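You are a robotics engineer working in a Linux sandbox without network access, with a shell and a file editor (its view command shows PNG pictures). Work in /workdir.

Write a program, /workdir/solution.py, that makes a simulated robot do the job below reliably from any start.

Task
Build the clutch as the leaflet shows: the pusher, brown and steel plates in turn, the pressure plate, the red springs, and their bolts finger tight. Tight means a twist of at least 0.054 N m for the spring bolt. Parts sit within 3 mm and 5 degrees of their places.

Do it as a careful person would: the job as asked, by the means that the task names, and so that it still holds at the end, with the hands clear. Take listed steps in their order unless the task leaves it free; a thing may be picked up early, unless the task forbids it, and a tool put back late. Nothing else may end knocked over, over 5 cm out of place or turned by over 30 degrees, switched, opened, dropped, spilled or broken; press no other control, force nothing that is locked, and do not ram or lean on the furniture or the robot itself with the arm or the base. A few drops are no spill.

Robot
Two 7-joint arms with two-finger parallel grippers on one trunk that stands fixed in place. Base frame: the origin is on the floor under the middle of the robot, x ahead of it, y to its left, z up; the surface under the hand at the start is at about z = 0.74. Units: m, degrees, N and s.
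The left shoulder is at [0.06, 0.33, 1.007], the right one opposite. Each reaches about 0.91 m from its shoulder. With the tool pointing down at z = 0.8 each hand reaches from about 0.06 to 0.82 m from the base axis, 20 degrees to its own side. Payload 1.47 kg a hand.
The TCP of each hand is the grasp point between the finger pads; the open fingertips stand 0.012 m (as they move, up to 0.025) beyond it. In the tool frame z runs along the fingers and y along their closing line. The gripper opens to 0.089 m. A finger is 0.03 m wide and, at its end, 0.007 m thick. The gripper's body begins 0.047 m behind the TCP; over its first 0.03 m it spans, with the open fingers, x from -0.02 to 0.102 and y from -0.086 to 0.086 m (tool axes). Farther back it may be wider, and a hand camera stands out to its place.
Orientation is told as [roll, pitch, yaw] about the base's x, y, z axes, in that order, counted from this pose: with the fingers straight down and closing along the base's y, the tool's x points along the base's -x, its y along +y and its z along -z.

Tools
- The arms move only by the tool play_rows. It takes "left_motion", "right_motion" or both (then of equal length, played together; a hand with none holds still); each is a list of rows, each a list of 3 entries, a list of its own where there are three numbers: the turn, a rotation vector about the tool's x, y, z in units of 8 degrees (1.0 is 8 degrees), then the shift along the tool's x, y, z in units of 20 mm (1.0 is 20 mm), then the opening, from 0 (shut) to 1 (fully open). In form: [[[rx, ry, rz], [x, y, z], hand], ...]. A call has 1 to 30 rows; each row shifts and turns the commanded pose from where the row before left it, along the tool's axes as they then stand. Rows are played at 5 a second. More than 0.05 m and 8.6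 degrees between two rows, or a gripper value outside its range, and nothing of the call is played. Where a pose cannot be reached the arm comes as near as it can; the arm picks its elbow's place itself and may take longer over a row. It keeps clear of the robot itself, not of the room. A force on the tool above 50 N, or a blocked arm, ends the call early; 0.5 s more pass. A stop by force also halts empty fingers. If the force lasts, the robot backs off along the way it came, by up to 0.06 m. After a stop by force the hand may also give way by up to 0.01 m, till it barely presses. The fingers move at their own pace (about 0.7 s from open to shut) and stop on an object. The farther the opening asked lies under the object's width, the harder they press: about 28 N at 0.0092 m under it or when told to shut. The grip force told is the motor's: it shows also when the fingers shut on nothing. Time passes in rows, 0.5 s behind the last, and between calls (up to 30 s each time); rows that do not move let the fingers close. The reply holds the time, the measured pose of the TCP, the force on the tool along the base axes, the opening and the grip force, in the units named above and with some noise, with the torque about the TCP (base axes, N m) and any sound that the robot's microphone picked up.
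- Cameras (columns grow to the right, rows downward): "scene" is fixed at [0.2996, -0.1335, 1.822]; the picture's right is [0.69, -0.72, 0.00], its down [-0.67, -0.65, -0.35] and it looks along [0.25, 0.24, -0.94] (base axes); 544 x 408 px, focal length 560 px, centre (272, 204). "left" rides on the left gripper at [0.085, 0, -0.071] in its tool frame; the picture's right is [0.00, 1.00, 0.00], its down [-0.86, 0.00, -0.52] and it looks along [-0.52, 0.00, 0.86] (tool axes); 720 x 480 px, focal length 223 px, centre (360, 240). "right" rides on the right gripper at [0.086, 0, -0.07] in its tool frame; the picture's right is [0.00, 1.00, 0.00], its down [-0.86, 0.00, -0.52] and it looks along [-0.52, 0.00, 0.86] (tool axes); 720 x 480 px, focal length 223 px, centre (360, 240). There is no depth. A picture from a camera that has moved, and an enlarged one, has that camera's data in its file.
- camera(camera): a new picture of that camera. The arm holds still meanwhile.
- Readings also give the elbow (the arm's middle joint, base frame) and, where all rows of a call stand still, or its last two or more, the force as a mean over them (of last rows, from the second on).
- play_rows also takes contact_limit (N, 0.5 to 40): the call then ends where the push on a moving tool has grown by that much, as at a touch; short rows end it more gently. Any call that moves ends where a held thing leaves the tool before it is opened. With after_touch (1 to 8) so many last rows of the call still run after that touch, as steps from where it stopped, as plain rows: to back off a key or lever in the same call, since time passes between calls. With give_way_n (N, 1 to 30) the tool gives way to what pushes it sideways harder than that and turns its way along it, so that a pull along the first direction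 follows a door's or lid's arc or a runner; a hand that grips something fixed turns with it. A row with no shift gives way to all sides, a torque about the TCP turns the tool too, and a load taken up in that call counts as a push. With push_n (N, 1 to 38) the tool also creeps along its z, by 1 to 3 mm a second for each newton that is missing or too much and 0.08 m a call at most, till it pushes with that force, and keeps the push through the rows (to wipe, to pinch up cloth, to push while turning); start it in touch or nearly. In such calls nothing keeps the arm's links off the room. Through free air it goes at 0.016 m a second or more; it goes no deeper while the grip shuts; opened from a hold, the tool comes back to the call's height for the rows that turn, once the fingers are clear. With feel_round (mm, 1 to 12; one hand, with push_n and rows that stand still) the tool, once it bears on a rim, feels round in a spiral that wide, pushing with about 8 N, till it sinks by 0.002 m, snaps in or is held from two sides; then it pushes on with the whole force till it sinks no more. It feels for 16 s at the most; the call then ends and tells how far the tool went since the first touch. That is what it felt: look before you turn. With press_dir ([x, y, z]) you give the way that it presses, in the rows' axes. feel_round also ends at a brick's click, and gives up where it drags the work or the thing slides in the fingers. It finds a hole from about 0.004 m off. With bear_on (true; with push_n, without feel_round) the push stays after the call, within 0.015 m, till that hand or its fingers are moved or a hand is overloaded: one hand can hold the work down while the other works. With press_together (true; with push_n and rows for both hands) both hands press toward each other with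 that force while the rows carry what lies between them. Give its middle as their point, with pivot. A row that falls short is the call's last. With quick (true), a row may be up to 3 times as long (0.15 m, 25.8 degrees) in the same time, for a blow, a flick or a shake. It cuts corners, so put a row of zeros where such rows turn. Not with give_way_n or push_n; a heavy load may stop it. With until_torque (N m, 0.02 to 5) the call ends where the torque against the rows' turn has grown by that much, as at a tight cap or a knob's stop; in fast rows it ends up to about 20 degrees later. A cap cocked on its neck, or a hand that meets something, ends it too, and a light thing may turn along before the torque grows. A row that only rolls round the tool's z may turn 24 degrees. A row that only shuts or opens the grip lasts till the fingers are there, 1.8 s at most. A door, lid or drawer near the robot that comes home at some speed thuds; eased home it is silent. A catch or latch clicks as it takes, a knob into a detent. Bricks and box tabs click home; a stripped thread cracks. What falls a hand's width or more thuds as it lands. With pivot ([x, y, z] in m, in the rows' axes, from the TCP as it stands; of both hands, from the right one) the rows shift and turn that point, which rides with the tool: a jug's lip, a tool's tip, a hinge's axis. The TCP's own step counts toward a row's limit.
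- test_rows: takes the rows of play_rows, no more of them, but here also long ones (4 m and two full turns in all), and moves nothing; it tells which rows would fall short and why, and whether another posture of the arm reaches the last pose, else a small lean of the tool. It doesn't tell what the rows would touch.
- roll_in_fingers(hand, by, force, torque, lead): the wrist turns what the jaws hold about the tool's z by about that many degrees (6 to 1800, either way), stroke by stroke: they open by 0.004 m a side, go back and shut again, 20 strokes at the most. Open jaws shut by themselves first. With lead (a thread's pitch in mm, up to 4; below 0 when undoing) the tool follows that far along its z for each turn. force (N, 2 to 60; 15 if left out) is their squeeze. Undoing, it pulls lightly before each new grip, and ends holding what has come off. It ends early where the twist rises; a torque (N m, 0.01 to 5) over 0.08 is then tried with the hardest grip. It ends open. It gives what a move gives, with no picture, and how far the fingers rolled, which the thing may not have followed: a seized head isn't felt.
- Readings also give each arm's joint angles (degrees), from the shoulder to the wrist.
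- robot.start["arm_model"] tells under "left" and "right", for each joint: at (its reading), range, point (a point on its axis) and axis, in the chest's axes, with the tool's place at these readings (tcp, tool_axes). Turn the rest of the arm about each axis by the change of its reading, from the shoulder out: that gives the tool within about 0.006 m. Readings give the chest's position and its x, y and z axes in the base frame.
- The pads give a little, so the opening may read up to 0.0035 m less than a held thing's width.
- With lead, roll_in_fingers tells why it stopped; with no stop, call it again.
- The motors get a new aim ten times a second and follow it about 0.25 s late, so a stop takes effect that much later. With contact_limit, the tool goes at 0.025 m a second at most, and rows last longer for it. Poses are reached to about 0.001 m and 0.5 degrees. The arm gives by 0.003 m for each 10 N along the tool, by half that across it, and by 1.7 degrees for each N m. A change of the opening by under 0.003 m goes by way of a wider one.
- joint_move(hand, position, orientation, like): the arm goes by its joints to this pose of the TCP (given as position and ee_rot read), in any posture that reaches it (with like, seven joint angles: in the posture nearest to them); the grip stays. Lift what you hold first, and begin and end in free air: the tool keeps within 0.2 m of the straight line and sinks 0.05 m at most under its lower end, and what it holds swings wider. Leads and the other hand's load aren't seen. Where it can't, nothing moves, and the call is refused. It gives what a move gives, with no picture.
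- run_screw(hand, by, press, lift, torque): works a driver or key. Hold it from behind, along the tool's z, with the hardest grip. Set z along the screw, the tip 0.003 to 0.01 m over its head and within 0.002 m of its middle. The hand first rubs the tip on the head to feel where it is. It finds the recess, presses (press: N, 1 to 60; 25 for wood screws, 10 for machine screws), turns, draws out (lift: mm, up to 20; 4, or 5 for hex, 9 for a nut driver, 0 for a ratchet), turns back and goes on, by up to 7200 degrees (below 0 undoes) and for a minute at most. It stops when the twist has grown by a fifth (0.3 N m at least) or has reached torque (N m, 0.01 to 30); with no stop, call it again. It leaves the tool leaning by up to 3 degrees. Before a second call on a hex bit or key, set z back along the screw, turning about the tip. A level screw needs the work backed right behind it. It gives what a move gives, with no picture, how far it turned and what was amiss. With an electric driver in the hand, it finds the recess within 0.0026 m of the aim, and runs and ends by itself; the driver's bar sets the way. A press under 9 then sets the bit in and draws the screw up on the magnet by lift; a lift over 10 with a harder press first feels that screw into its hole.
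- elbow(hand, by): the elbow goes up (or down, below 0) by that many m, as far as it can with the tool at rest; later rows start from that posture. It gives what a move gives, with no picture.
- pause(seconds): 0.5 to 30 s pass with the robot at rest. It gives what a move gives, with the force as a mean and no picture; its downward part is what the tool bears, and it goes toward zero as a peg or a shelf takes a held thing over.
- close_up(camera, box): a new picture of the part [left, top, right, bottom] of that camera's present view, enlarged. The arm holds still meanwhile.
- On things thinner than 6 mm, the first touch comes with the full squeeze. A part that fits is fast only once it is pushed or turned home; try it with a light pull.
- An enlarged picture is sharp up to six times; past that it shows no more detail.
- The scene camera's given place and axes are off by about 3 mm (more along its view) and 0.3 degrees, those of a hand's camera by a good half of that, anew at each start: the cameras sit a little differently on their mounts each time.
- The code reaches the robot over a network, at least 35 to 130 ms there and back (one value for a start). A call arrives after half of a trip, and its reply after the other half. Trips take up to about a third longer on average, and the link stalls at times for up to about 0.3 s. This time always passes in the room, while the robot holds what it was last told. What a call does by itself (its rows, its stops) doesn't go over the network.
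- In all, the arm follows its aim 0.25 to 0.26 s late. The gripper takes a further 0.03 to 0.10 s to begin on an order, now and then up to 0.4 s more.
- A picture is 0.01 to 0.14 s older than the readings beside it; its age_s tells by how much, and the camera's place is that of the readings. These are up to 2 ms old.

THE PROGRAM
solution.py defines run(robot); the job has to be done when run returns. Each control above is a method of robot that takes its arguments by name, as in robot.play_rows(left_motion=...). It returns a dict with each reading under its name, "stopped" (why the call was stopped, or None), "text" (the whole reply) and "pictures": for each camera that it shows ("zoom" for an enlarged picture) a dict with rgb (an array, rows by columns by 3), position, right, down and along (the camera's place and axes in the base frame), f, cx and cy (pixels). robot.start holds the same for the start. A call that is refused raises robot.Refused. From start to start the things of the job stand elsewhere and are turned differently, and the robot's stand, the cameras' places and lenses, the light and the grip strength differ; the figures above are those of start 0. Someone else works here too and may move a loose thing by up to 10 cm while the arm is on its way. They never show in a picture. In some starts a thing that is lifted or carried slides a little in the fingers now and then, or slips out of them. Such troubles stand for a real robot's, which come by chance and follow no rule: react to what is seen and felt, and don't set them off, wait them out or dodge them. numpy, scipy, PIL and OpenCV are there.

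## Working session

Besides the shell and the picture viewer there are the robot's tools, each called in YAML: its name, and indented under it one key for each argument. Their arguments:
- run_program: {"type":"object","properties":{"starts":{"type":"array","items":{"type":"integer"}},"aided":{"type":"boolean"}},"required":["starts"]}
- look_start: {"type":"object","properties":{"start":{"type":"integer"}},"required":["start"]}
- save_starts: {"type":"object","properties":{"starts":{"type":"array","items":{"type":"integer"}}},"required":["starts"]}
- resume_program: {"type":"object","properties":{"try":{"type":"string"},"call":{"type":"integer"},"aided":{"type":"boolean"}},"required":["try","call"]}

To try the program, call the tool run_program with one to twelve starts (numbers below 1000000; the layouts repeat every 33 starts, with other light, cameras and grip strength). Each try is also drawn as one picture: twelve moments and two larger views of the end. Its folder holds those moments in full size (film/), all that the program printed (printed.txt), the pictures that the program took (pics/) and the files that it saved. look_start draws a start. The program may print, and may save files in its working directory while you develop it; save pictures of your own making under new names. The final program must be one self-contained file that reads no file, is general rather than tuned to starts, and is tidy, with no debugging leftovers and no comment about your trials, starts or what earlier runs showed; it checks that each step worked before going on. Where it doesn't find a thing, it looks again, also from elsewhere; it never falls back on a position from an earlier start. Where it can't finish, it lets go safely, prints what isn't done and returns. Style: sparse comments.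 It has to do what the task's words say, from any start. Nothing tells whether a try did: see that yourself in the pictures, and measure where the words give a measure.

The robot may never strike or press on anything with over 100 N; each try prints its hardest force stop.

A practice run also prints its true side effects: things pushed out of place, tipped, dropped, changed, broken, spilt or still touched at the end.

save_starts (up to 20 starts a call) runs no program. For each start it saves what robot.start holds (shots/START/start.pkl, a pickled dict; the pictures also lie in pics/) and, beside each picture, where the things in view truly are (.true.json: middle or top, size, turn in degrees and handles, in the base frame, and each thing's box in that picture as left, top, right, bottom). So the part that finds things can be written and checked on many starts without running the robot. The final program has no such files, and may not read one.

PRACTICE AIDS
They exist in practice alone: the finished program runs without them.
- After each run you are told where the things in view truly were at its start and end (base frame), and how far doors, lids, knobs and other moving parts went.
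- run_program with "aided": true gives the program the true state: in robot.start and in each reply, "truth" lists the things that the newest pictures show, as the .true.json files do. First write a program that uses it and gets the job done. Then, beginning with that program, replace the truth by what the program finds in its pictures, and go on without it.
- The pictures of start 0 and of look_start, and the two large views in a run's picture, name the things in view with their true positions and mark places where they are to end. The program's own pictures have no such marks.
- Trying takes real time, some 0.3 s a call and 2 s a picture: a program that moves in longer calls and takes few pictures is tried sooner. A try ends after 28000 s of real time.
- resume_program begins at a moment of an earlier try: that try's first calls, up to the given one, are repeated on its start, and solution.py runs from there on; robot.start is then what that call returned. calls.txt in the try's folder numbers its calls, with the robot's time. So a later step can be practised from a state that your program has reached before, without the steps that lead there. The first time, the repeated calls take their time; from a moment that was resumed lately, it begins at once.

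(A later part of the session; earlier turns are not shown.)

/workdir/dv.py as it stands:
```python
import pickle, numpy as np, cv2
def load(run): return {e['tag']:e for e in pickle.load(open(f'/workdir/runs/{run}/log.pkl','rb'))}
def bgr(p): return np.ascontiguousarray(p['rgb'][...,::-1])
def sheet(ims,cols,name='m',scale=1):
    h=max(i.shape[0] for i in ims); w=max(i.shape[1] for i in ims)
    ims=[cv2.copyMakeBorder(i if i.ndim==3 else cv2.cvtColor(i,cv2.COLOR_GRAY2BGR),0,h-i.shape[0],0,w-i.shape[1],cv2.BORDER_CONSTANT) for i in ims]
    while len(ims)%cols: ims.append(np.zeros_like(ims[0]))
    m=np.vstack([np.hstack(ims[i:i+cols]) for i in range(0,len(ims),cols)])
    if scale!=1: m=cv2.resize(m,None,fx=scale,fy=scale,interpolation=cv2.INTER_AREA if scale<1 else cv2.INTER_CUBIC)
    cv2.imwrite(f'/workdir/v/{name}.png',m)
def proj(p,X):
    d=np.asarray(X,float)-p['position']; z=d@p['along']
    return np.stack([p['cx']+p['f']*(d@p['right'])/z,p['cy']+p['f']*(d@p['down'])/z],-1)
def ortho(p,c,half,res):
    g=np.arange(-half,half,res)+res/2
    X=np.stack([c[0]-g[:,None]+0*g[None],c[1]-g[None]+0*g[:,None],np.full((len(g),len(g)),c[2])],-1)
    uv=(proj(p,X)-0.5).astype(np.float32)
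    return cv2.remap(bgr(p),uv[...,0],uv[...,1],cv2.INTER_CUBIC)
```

run_program:
  starts: [0,14,31,21]
  aided: true

```text
start 0: the program ran to its end; ended at 104 s after 86 calls; force stops 0; side effects: none; picture: runs/010_start0/film.png
truly, at the start (base frame, m): clutch basket middle [0.465, 0.119, 0.788], turned 180.0 degrees; friction plate middle [0.421, 0.454, 0.761], turned -69.0 degrees; friction plate middle [0.472, 0.324, 0.761], turned -60.0 degrees; friction plate middle [0.552, 0.505, 0.761], turned -83.0 degrees; friction plate middle [0.603, 0.374, 0.761], turned -64.0 degrees; steel plate middle [0.504, -0.086, 0.761], turned -81.0 degrees; steel plate middle [0.51, -0.226, 0.761], turned -92.0 degrees; steel plate middle [0.644, -0.08, 0.761], turned -76.0 degrees; pressure plate middle [0.65, -0.22, 0.771], turned -78.0 degrees; clutch pusher middle [0.758, 0.352, 0.751], turned -86.0 degrees; clutch spring middle [0.582, 0.091, 0.753], turned 64.0 degrees; clutch spring middle [0.676, 0.036, 0.761], turned 126.0 degrees; clutch spring middle [0.757, -0.027, 0.753], turned 117.0 degrees; clutch spring middle [0.585, 0.038, 0.753], turned 5.0 degrees; spring bolt middle [0.702, 0.071, 0.758], turned -115.0 degrees; spring bolt middle [0.698, 0.18, 0.76], turned -160.0 degrees
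truly, at the end (base frame, m): clutch basket middle [0.465, 0.119, 0.788], turned 180.0 degrees; friction plate middle [0.421, 0.454, 0.761], turned -69.0 degrees; friction plate middle [0.472, 0.324, 0.761], turned -60.0 degrees; friction plate middle [0.552, 0.505, 0.761], turned -83.0 degrees; friction plate middle [0.603, 0.374, 0.761], turned -64.0 degrees; steel plate middle [0.504, -0.086, 0.761], turned -81.0 degrees; steel plate middle [0.51, -0.226, 0.761], turned -92.0 degrees; steel plate middle [0.644, -0.08, 0.761], turned -76.0 degrees; pressure plate middle [0.65, -0.22, 0.771], turned -78.0 degrees; clutch pusher middle [0.758, 0.352, 0.751], turned -86.0 degrees; clutch spring middle [0.582, 0.091, 0.753], turned 64.0 degrees; clutch spring middle [0.676, 0.036, 0.761], turned 126.0 degrees; clutch spring middle [0.757, -0.027, 0.753], turned 117.0 degrees; clutch spring middle [0.585, 0.038, 0.753], turned 5.0 degrees; spring bolt middle [0.702, 0.071, 0.758], turned -115.0 degrees; spring bolt middle [0.698, 0.18, 0.76], turned -160.0 degrees
146 41

start 14: the program ran to its end; ended at 104 s after 86 calls; force stops 0; side effects: none; picture: runs/010_start14/film.png
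truly, at the start (base frame, m): clutch basket middle [0.528, 0.06, 0.788], turned -90.0 degrees; friction plate middle [0.523, 0.385, 0.761], turned -90.0 degrees; friction plate middle [0.523, 0.245, 0.761], turned -81.0 degrees; friction plate middle [0.663, 0.385, 0.761], turned -104.0 degrees; friction plate middle [0.663, 0.245, 0.761], turned -85.0 degrees; steel plate middle [0.543, -0.126, 0.761], turned -80.0 degrees; steel plate middle [0.551, -0.266, 0.761], turned -91.0 degrees; steel plate middle [0.683, -0.119, 0.761], turned -75.0 degrees; pressure plate middle [0.691, -0.258, 0.771], turned -77.0 degrees; clutch pusher middle [0.761, 0.353, 0.751], turned 121.0 degrees; clutch spring middle [0.767, 0.308, 0.753], turned -75.0 degrees; clutch spring middle [0.408, 0.107, 0.753], turned -98.0 degrees; clutch spring middle [0.615, 0.085, 0.753], turned 41.0 degrees; clutch spring middle [0.622, 0.138, 0.753], turned 97.0 degrees; spring bolt middle [0.427, 0.191, 0.752], turned -50.0 degrees; spring bolt middle [0.678, 0.079, 0.76], turned -10.0 degrees
truly, at the end (base frame, m): clutch basket middle [0.528, 0.06, 0.788], turned -90.0 degrees; friction plate middle [0.523, 0.385, 0.761], turned -90.0 degrees; friction plate middle [0.523, 0.245, 0.761], turned -81.0 degrees; friction plate middle [0.663, 0.385, 0.761], turned -104.0 degrees; friction plate middle [0.663, 0.245, 0.761], turned -85.0 degrees; steel plate middle [0.543, -0.126, 0.761], turned -80.0 degrees; steel plate middle [0.551, -0.266, 0.761], turned -91.0 degrees; steel plate middle [0.683, -0.119, 0.761], turned -75.0 degrees; pressure plate middle [0.691, -0.258, 0.771], turned -77.0 degrees; clutch pusher middle [0.761, 0.353, 0.751], turned 121.0 degrees; clutch spring middle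 [0.767, 0.308, 0.753], turned -75.0 degrees; clutch spring middle [0.408, 0.107, 0.753], turned -98.0 degrees; clutch spring middle [0.615, 0.085, 0.753], turned 41.0 degrees; clutch spring middle [0.622, 0.138, 0.753], turned 97.0 degrees; spring bolt middle [0.427, 0.191, 0.752], turned -50.0 degrees; spring bolt middle [0.678, 0.079, 0.76], turned -10.0 degrees
144 41

start 31: the program ran to its end; ended at 108 s after 86 calls; force stops 0; side effects: none; picture: runs/010_start31/film.png
truly, at the start (base frame, m): clutch basket middle [0.528, 0.06, 0.788], turned -90.0 degrees; friction plate middle [0.523, 0.385, 0.761], turned -90.0 degrees; friction plate middle [0.523, 0.245, 0.761], turned -81.0 degrees; friction plate middle [0.663, 0.385, 0.761], turned -104.0 degrees; friction plate middle [0.663, 0.245, 0.761], turned -85.0 degrees; steel plate middle [0.519, -0.135, 0.761], turned -83.0 degrees; steel plate middle [0.521, -0.275, 0.761], turned -94.0 degrees; steel plate middle [0.659, -0.133, 0.761], turned -78.0 degrees; pressure plate middle [0.661, -0.273, 0.771], turned -80.0 degrees; clutch pusher middle [0.755, 0.096, 0.747], turned 3.0 degrees; clutch spring middle [0.78, 0.302, 0.753], turned -12.0 degrees; clutch spring middle [0.787, -0.184, 0.753], turned 53.0 degrees; clutch spring middle [0.671, 0.052, 0.761], turned 85.0 degrees; clutch spring middle [0.642, 0.012, 0.761], turned -49.0 degrees; spring bolt middle [0.659, 0.112, 0.76], turned -22.0 degrees; spring bolt middle [0.426, 0.156, 0.752], turned 12.0 degrees
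truly, at the end (base frame, m): clutch basket middle [0.528, 0.06, 0.788], turned -90.0 degrees; friction plate middle [0.523, 0.385, 0.761], turned -90.0 degrees; friction plate middle [0.523, 0.245, 0.761], turned -81.0 degrees; friction plate middle [0.663, 0.385, 0.761], turned -104.0 degrees; friction plate middle [0.663, 0.245, 0.761], turned -85.0 degrees; steel plate middle [0.519, -0.135, 0.761], turned -83.0 degrees; steel plate middle [0.521, -0.275, 0.761], turned -94.0 degrees; steel plate middle [0.659, -0.133, 0.761], turned -78.0 degrees; pressure plate middle [0.661, -0.273, 0.771], turned -80.0 degrees; clutch pusher middle [0.755, 0.096, 0.747], turned 3.0 degrees; clutch spring middle [0.78, 0.302, 0.753], turned -12.0 degrees; clutch spring middle [0.787, -0.184, 0.753], turned 53.0 degrees; clutch spring middle [0.671, 0.052, 0.761], turned 85.0 degrees; clutch spring middle [0.642, 0.012, 0.761], turned -49.0 degrees; spring bolt middle [0.659, 0.112, 0.76], turned -22.0 degrees; spring bolt middle [0.426, 0.156, 0.752], turned 12.0 degrees
146 41

start 21: the program ran to its end; ended at 113 s after 86 calls; force stops 0; side effects: none; picture: runs/010_start21/film.png
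truly, at the start (base frame, m): clutch basket middle [0.52, -0.068, 0.788], turned 0.0 degrees; friction plate middle [0.523, 0.285, 0.761], turned -90.0 degrees; friction plate middle [0.523, 0.145, 0.761], turned -81.0 degrees; friction plate middle [0.663, 0.285, 0.761], turned -104.0 degrees; friction plate middle [0.663, 0.145, 0.761], turned -85.0 degrees; steel plate middle [0.503, -0.229, 0.761], turned -86.0 degrees; steel plate middle [0.495, -0.369, 0.761], turned -97.0 degrees; steel plate middle [0.643, -0.238, 0.761], turned -81.0 degrees; pressure plate middle [0.635, -0.377, 0.771], turned -83.0 degrees; clutch pusher middle [0.768, -0.062, 0.75], turned 16.0 degrees; clutch spring middle [0.356, 0.165, 0.753], turned -174.0 degrees; clutch spring middle [0.669, -0.032, 0.761], turned 91.0 degrees; clutch spring middle [0.382, -0.056, 0.753], turned 15.0 degrees; clutch spring middle [0.353, 0.049, 0.753], turned -145.0 degrees; spring bolt middle [0.764, 0.253, 0.752], turned 141.0 degrees; spring bolt middle [0.755, 0.181, 0.752], turned 94.0 degrees
truly, at the end (base frame, m): clutch basket middle [0.52, -0.068, 0.788], turned 0.0 degrees; friction plate middle [0.523, 0.285, 0.761], turned -90.0 degrees; friction plate middle [0.523, 0.145, 0.761], turned -81.0 degrees; friction plate middle [0.663, 0.285, 0.761], turned -104.0 degrees; friction plate middle [0.663, 0.145, 0.761], turned -85.0 degrees; steel plate middle [0.503, -0.229, 0.761], turned -86.0 degrees; steel plate middle [0.495, -0.369, 0.761], turned -97.0 degrees; steel plate middle [0.643, -0.238, 0.761], turned -81.0 degrees; pressure plate middle [0.635, -0.377, 0.771], turned -83.0 degrees; clutch pusher middle [0.768, -0.062, 0.75], turned 16.0 degrees; clutch spring middle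 [0.356, 0.165, 0.753], turned -174.0 degrees; clutch spring middle [0.669, -0.032, 0.761], turned 91.0 degrees; clutch spring middle [0.382, -0.056, 0.753], turned 15.0 degrees; clutch spring middle [0.353, 0.049, 0.753], turned -145.0 degrees; spring bolt middle [0.764, 0.253, 0.752], turned 141.0 degrees; spring bolt middle [0.755, 0.181, 0.752], turned 94.0 degrees
148 41
```

```bash
ls /workdir/runs; du -sh /workdir/runs; df -h /workdir | tail -1
```

```text
003_start1
004_start1
005_start1
006_start1
007_start1
008_start1
009_start1
010_start0
010_start14
010_start21
010_start31
236M	/workdir/runs
/dev/vda        252G  1.7G   80G   3% /
```

```bash
cd /workdir; cat >> dv.py <<'E'
def loadlog(run):
    L=pickle.load(open(f'/workdir/runs/{run}/log.pkl','rb'))
    for e in L: e['pic']['rgb']=cv2.imdecode(e['pic']['rgb'],1)
    return L
E
python3 - <<'E'
from dv import *
ims=[]
for s in (0,14,31,21):
    L=loadlog(f'010_start{s}')
    ims+=[bgr(e['pic']) for e in L if e['tag']=='survey']
    print(set(len(e['truth']) for e in L), set(sum(t['name']=='spring bolt' for t in e['truth']) for e in L))
sheet(ims,4,scale=.65)
ims=[]
for s in (0,14,31,21):
    L=loadlog(f'010_start{s}')
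    for e in L:
        if 'thing' in e and e['thing']['size'][0]<.05 and (e['thing']['tilt'] or s==31):
            u,v=proj(e['pic'],e['thing']['centre']).astype(int); im=cv2.copyMakeBorder(bgr(e['pic']),130,130,130,130,0); ims.append(im[v:v+260,u:u+260])
sheet(ims,9,'m2',scale=.8)
E
```

```text
{16} {2}
{16} {2}
{16} {2}
{16} {2}
```

View /workdir/v/m.png

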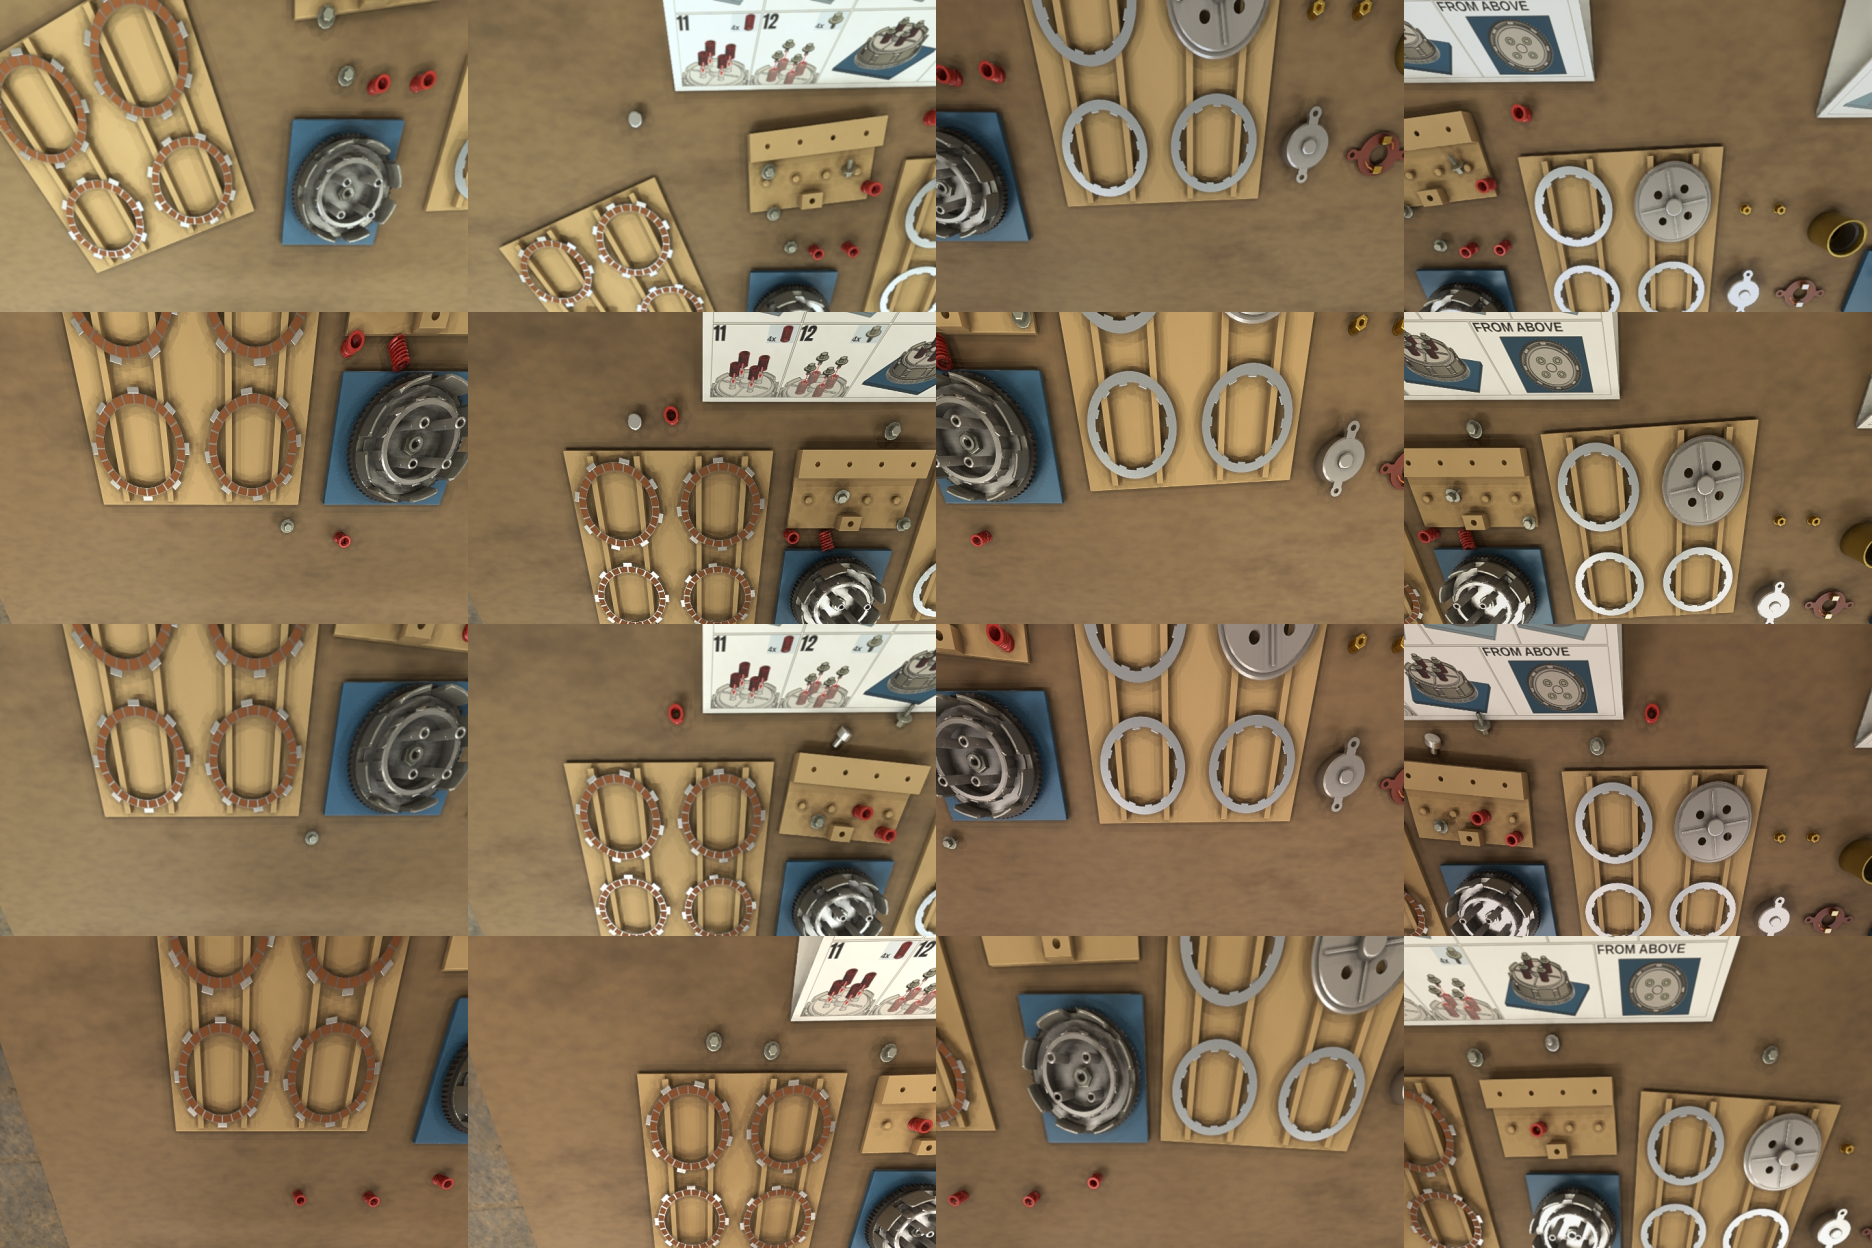

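View /workdir/v/m2.png

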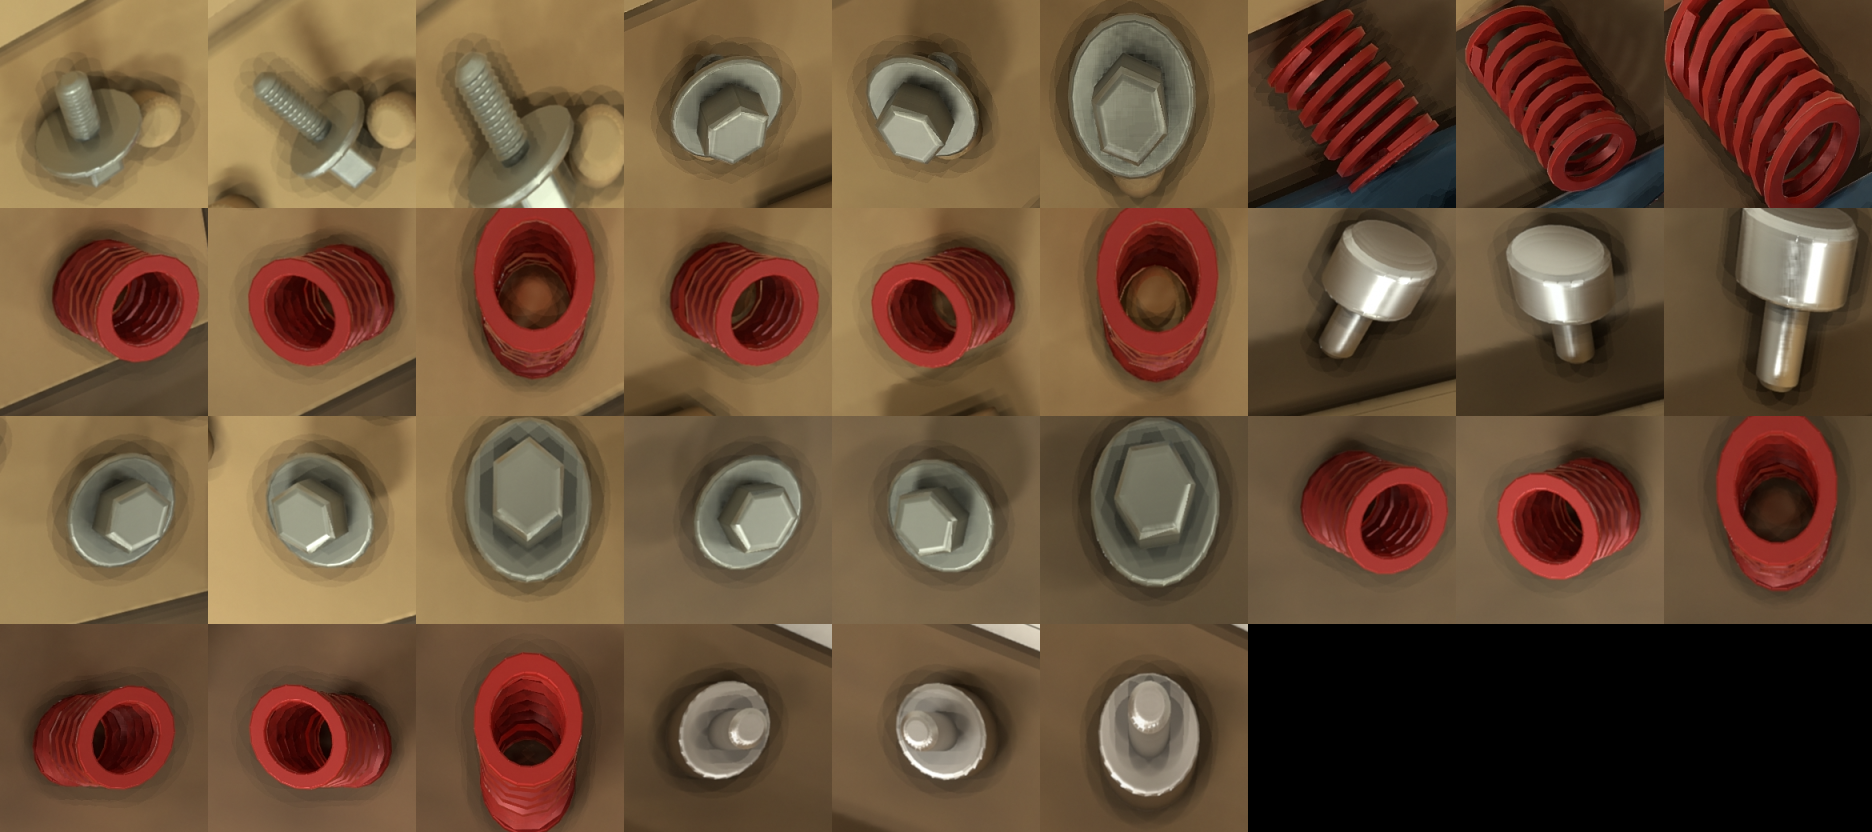

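```bash
cd /workdir; ls; cat src/a_base.py
```

```text
dv.py
exp.py
fit0.py
lib0.py
m1.py
m2.py
m3.py
m4.py
m5.py
m6.py
pics
runs
shots
solution.py
src
start0
truth.py
v
x1.pkl
"""Builds the clutch: pusher, brown and steel plates in turn, pressure plate, springs, bolts."""
import itertools
from dataclasses import dataclass

import cv2
import numpy as np
from numpy.lib.stride_tricks import sliding_window_view
from scipy.spatial.transform import Rotation

MM = 1e-3
X, Y, Z = np.eye(3)
TABLE = 0.74
TOOL_DOWN = np.diag([-1.0, 1.0, -1.0])


class Trouble(Exception):
    """A step did not work out."""


# ---------------------------------------------------------------- geometry

def unit(v):
    return v / (np.linalg.norm(v, axis=-1, keepdims=True) + 1e-12)


def wrap(angle, period=360.0):
    return (angle + period / 2) % period - period / 2


def bearing(v):
    return np.degrees(np.arctan2(v[1], v[0]))


def heading(angle):
    a = np.radians(angle)
    return np.stack([np.cos(a), np.sin(a), 0 * a], -1)


def between(a, b):
    return np.degrees(np.arccos(np.clip(unit(a) @ unit(b), -1, 1)))


def spin(rotvec):
    return cv2.Rodrigues(np.asarray(rotvec, float))[0]


def turn(axis, angle):
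    return spin(unit(axis) * np.radians(angle))


def rotvec_of(R):
    return Rotation.from_matrix(R).as_rotvec()


def swing(a, b):
    """The shortest rotation that takes direction a to direction b."""
    axis = np.cross(a, b)
    if np.linalg.norm(axis) < 1e-9:
        axis = np.cross(a, X if abs(a[0]) < 0.9 else Y)
    return turn(axis, between(a, b))


def axes_from(y, z):
    z = unit(z)
    y = unit(y - z * (y @ z))
    return np.stack([np.cross(y, z), y, z], 1)


@dataclass
class Pose:
    p: np.ndarray
    R: np.ndarray

    def __matmul__(self, other):
        return Pose(self.p + self.R @ other.p, self.R @ other.R)

    def inverse(self):
        return Pose(-self.R.T @ self.p, self.R.T)

    def at(self, points):
        return self.p + np.asarray(points) @ self.R.T

    def local(self, points):
        return (np.asarray(points) - self.p) @ self.R

    def shifted(self, by):
        return Pose(self.p + by, self.R)

    def rolled(self, angle):
        return Pose(self.p, self.R @ turn(Z, angle))

    @property
    def axis(self):
        return self.R[:, 2]

    @property
    def yaw(self):
        return bearing(self.R[:, 0])

    @property
    def tilt(self):
        return between(self.axis, Z)


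def flat(x, y, z, yaw=0.0):
    return Pose(np.array([x, y, z], float), turn(Z, yaw))


def pointing_down(yaw):
    return turn(Z, yaw) @ TOOL_DOWN
```

```bash
cd /workdir; cat exp.py; cat dv.py; cat fit0.py; cat truth.py
```

```text
import pickle,time
SH={'left':np.array([.06,.33,1.007]),'right':np.array([.06,-.33,1.007])}
class A0:
    def __init__(s,robot,h,st): s.r,s.h,s.st,s.g=robot,h,st,1.; s.side=1 if h=='left' else -1
    @property
    def pose(s):
        r=s.st['r']; return Pose(np.array(r[s.h+'_position']),Rotation.from_euler('xyz',r[s.h+'_ee_rot'],degrees=True).as_matrix()@TOOL_DOWN)
    def split(s,P):
        S=swing(-Z,P.axis); yaw=bearing((S.T@P.R@TOOL_DOWN)[:,0]); mid=bearing(P.p-SH[s.h])+s.side*160
        return rotvec_of(S),mid+wrap(yaw-mid)
    def reach(s,P):
        d=P.local(SH[s.h])+[0,0,.247]; return np.hypot(np.hypot(d[0],d[1])-.076,d[2])
    def move(s,T):
        P=s.pose; (s0,y0),(s1,y1)=s.split(P),s.split(T)
        n=max(1,int(np.ceil(max(np.linalg.norm(T.p-P.p)/.04,np.hypot(np.degrees(np.linalg.norm(s1-s0)),y1-y0)/7.8))))
        rows=[]; C=P
        for t in np.arange(1,n+1)/n:
            N=Pose(P.p+(T.p-P.p)*t,spin(s0+(s1-s0)*t)@pointing_down(y0+(y1-y0)*t)); D=C.inverse()@N; C=N
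            rows.append([(np.degrees(rotvec_of(D.R))/8).tolist(),(D.p/.02).tolist(),s.g])
        for i in range(0,n,30):
            r=s.st['r']=s.r.play_rows(**{s.h+'_motion':rows[i:i+30]})
            if r['stopped']: print('STOP',r['stopped'])
        e=np.linalg.norm(s.pose.p-T.p)
        if e>.008: print('short',s.h,T.p.round(3),round(e,3),round(s.reach(T),3),r[s.h+'_joint angles'])
    def zoom(s,pt,z):
        d=s.pose.local(pt)-[.086,0,-.07]; al=d@[-.5173,0,.8558]
        u,v=360+223*d[1]/al,240+223*(d@[-.8558,0,-.5173])/al; w,h=360/z,240/z
        u,v=np.clip(u,w,720-w),np.clip(v,h,480-h)
        return s.r.close_up(camera=s.h,box=[float(q) for q in (u-w,v-h,u+w,v+h)])
def run(robot):
    t0=time.time(); st={'r':robot.start}; A={h:A0(robot,h,st) for h in SH}; log=[]; T=robot.start['truth']
    def keep(a,r,tag,**k):
        p=dict(r['pictures']['zoom']); p['rgb']=cv2.imencode('.png',p['rgb'])[1]
        log.append(dict(tag=tag,hand=a.h,pic=p,pose=(a.pose.p,a.pose.R),joints=st['r'][a.h+'_joint angles'],truth=r.get('truth'),**k))
    park={'left':Pose(np.array([.36,.42,1.08]),pointing_down(170)),'right':Pose(np.array([.36,-.38,1.08]),pointing_down(-170))}
    for h,y in (('left',.27),('right',-.17)):
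        a=A[h]
        for x in (.44,.65):
            a.move(Pose(np.array([x,y,1.12]),pointing_down(180))); keep(a,robot.close_up(camera=h,box=[180,0,540,240]),'survey')
        a.move(park[h])
    B=np.array([t for t in T if t['name']=='clutch basket'][0]['centre'])+[0,0,.02]
    for h in ('left','right'):
        a=A[h]; out=bearing(B-SH[h])
        for dy,pt,lean in ((160,(.086,0,.11),0),(160,(0,0,.10),0),(70,(.03,0,.16),0),(70,(.0,0,.11),25),(250,(.03,0,.10),0)):
            R=pointing_down(out+a.side*dy)@turn(Y,lean)
            a.move(Pose(B-R@pt,R)); keep(a,a.zoom(B,2.2 if pt[0]>.05 else 2.6),'basket')
        todo=[t for t in T if t['name']!='clutch basket' and (t['centre'][1]>0)==(h=='left')]
        seen=set()
        for t in sorted(todo,key=lambda t:t['centre'][1]):
            small=t['size'][0]<.05
            if not small and t['name'] in seen: continue
            seen.add(t['name']); c=np.array(t['centre']); out=bearing(c-SH[h])
            spots=((.055,.08,.14),(.055,-.08,.14),(.12,0,.14)) if small else ((.086,0,.13),(0,0,.13))
            for lean in (0,10,20,30):
                R=pointing_down(out+180)@turn(Y,lean); P=[Pose(c-R@s,R) for s in spots]
                if max(a.reach(q) for q in P)<.625: break
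            P=[q.shifted(Z*max(0,.885-q.p[2])) for q in P]
            for q in P: a.move(q); keep(a,a.zoom(c,6 if small else 2.3),t['name'],thing=t,lean=lean)
        a.move(park[h])
    pickle.dump(log,open('log.pkl','wb')); print(round(time.time()-t0),len(log))
import pickle, numpy as np, cv2
def load(run): return {e['tag']:e for e in pickle.load(open(f'/workdir/runs/{run}/log.pkl','rb'))}
def bgr(p): return np.ascontiguousarray(p['rgb'][...,::-1])
def sheet(ims,cols,name='m',scale=1):
    h=max(i.shape[0] for i in ims); w=max(i.shape[1] for i in ims)
    ims=[cv2.copyMakeBorder(i if i.ndim==3 else cv2.cvtColor(i,cv2.COLOR_GRAY2BGR),0,h-i.shape[0],0,w-i.shape[1],cv2.BORDER_CONSTANT) for i in ims]
    while len(ims)%cols: ims.append(np.zeros_like(ims[0]))
    m=np.vstack([np.hstack(ims[i:i+cols]) for i in range(0,len(ims),cols)])
    if scale!=1: m=cv2.resize(m,None,fx=scale,fy=scale,interpolation=cv2.INTER_AREA if scale<1 else cv2.INTER_CUBIC)
    cv2.imwrite(f'/workdir/v/{name}.png',m)
def proj(p,X):
    d=np.asarray(X,float)-p['position']; z=d@p['along']
    return np.stack([p['cx']+p['f']*(d@p['right'])/z,p['cy']+p['f']*(d@p['down'])/z],-1)
def ortho(p,c,half,res):
    g=np.arange(-half,half,res)+res/2
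    X=np.stack([c[0]-g[:,None]+0*g[None],c[1]-g[None]+0*g[:,None],np.full((len(g),len(g)),c[2])],-1)
    uv=(proj(p,X)-0.5).astype(np.float32)
    return cv2.remap(bgr(p),uv[...,0],uv[...,1],cv2.INTER_CUBIC)
def loadlog(run):
    L=pickle.load(open(f'/workdir/runs/{run}/log.pkl','rb'))
    for e in L: e['pic']['rgb']=cv2.imdecode(e['pic']['rgb'],1)
    return L
import numpy as np, cv2
from scipy.optimize import least_squares
from scipy.spatial.transform import Rotation as Rot
from dv import *
def corrected(p,c):
    A=np.stack([p['right'],p['down'],p['along']],1); U,_,Vt=np.linalg.svd(A); A=U@Vt
    q=dict(p); q['position']=p['position']+A@(np.asarray(c[:3])*1e-3)
    A=A@Rot.from_rotvec(np.radians(c[3:6])).as_matrix()
    q['right'],q['down'],q['along']=A.T
    return q
def circ(c,r,n=40,a0=0,a1=360):
    a=np.radians(a0+(a1-a0)*(np.arange(n)+.5)/n)
    X=np.array(c)+r*np.stack([np.cos(a),np.sin(a),0*a],1); T=np.stack([-np.sin(a),np.cos(a),0*a],1)
    return X,T
def seg(a,b,n=6):
    a,b=np.array(a,float),np.array(b,float); t=((np.arange(n)+.5)/n)[:,None]
    return a+(b-a)*t, np.tile((b-a)/np.linalg.norm(b-a),(n,1))
def cat(L): return np.vstack([l[0] for l in L]),np.vstack([l[1] for l in L])
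def search(p,X,T,rng,sig=1.0):
    if '_s' not in p: p['_s']=cv2.GaussianBlur(p['rgb'].astype(np.float32),(0,0),sig)
    uv=proj(p,X); t=proj(p,X+T*1e-4)-uv; t/=np.linalg.norm(t,axis=1)[:,None]+1e-12
    n=np.stack([-t[:,1],t[:,0]],1); s=np.arange(-rng-1,rng+1.01,.5)
    P=(uv[:,None]+n[:,None]*s[None,:,None]-.5).astype(np.float32)
    I=sum(cv2.remap(p['_s'],P[...,0]+np.float32(k)*t[:,:1].astype(np.float32),P[...,1]+np.float32(k)*t[:,1:].astype(np.float32),cv2.INTER_LINEAR,borderMode=cv2.BORDER_REPLICATE) for k in (-1,0,1))/3
    G=np.linalg.norm(I[:,2:]-I[:,:-2],axis=2); s=s[1:-1]
    i=np.clip((G*np.exp(-.5*(s/rng/1.2)**2)).argmax(1),1,len(s)-2); k=np.arange(len(X))
    a,b,c=G[k,i-1],G[k,i],G[k,i+1]
    off=s[i]+.5*np.clip(.5*(a-c)/(a-2*b+c-1e-9),-1,1)
    w=np.clip(b/12,0,1)*(b>=a)*(b>=c)
    return uv+n*off[:,None],n,w
def fit(views,model,x0,free,rngs,camkey='cam',verbose=True):
    x=dict(x0)
    def pack(x): return np.concatenate([np.atleast_1d(x[k]).astype(float) for k in free])
    def unpack(v):
        y=dict(x); i=0
        for k in free:
            n=np.size(x[k]); y[k]=v[i:i+n] if n>1 else v[i]; i+=n
        return y
    for rng in rngs:
        obs=[]
        for p in views:
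            q=corrected(p,x[camkey]); X,T=model(x,q); obs.append(search(q,X,T,rng)); p['_s']=q['_s']
        def res(v):
            y=unpack(v); out=[]
            for p,(uv,n,w) in zip(views,obs):
                q=corrected(p,y[camkey]); out.append(w*((proj(q,model(y,q)[0])-uv)*n).sum(1))
            if camkey in free: out.append(y[camkey]/np.array([1.7]*3+[.17]*3)*.3)
            return np.concatenate(out)
        r=least_squares(res,pack(x),loss='cauchy',f_scale=max(.5,rng/5),diff_step=None,max_nfev=15); x=unpack(r.x)
    if verbose: print('med',np.median(np.abs(r.fun)).round(2),{k:np.round(x[k],2).tolist() for k in free})
    return x
def draw(p,x,model,camkey='cam',scale=1):
    q=corrected(p,x[camkey]); im=cv2.resize(bgr(p),None,fx=scale,fy=scale,interpolation=cv2.INTER_CUBIC)
    for u in proj(q,model(x,q)[0])*scale:
        cv2.circle(im,(int((u[0]-.5)*16),int((u[1]-.5)*16)),16,(0,255,0),-1,cv2.LINE_AA,4)
    return im
import json,glob
def things(s):
    out={}
    for f in glob.glob(f'/workdir/shots/{s}/pics/*.true.json'):
        for t in json.load(open(f))['things']:
            out[(t['name'],tuple(t['centre']))]=t
    return sorted(out.values(), key=lambda t:t['name'])
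```

View /workdir/start0/pics/000_scene.png

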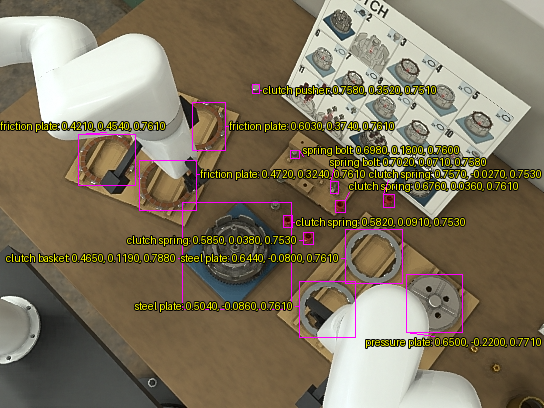

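```bash
cd /workdir; cat > t1.py <<'E'
from dv import *
L=loadlog('010_start0')
print([(e['tag'],e['hand']) for e in L])
sheet([bgr(e['pic']) for e in L if e['tag']=='survey'],2,'s')
sheet([bgr(e['pic']) for e in L if e['tag']=='basket'][:6],3,'b',0.7)
E
python3 t1.py; ls runs/010_start0 runs/010_start0/pics | head -30; cat runs/010_start0/printed.txt | tail -30
```

```text
[('survey', 'left'), ('survey', 'left'), ('survey', 'right'), ('survey', 'right'), ('basket', 'left'), ('basket', 'left'), ('basket', 'left'), ('basket', 'left'), ('basket', 'left'), ('clutch spring', 'left'), ('clutch spring', 'left'), ('clutch spring', 'left'), ('clutch spring', 'left'), ('clutch spring', 'left'), ('clutch spring', 'left'), ('spring bolt', 'left'), ('spring bolt', 'left'), ('spring bolt', 'left'), ('clutch spring', 'left'), ('clutch spring', 'left'), ('clutch spring', 'left'), ('spring bolt', 'left'), ('spring bolt', 'left'), ('spring bolt', 'left'), ('friction plate', 'left'), ('friction plate', 'left'), ('clutch pusher', 'left'), ('clutch pusher', 'left'), ('clutch pusher', 'left'), ('basket', 'right'), ('basket', 'right'), ('basket', 'right'), ('basket', 'right'), ('basket', 'right'), ('steel plate', 'right'), ('steel plate', 'right'), ('pressure plate', 'right'), ('pressure plate', 'right'), ('clutch spring', 'right'), ('clutch spring', 'right'), ('clutch spring', 'right')]
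runs/010_start0:
calls.txt
film
film.png
log.pkl
pics
printed.txt
solution.py

runs/010_start0/pics:
000_left.json
000_left.png
000_right.json
000_right.png
000_scene.json
000_scene.png
003_zoom.json
003_zoom.png
005_zoom.json
005_zoom.png
010_zoom.json
010_zoom.png
012_zoom.json
012_zoom.png
016_zoom.json
016_zoom.png
018_zoom.json
018_zoom.png
020_zoom.json
020_zoom.png
146 41
```

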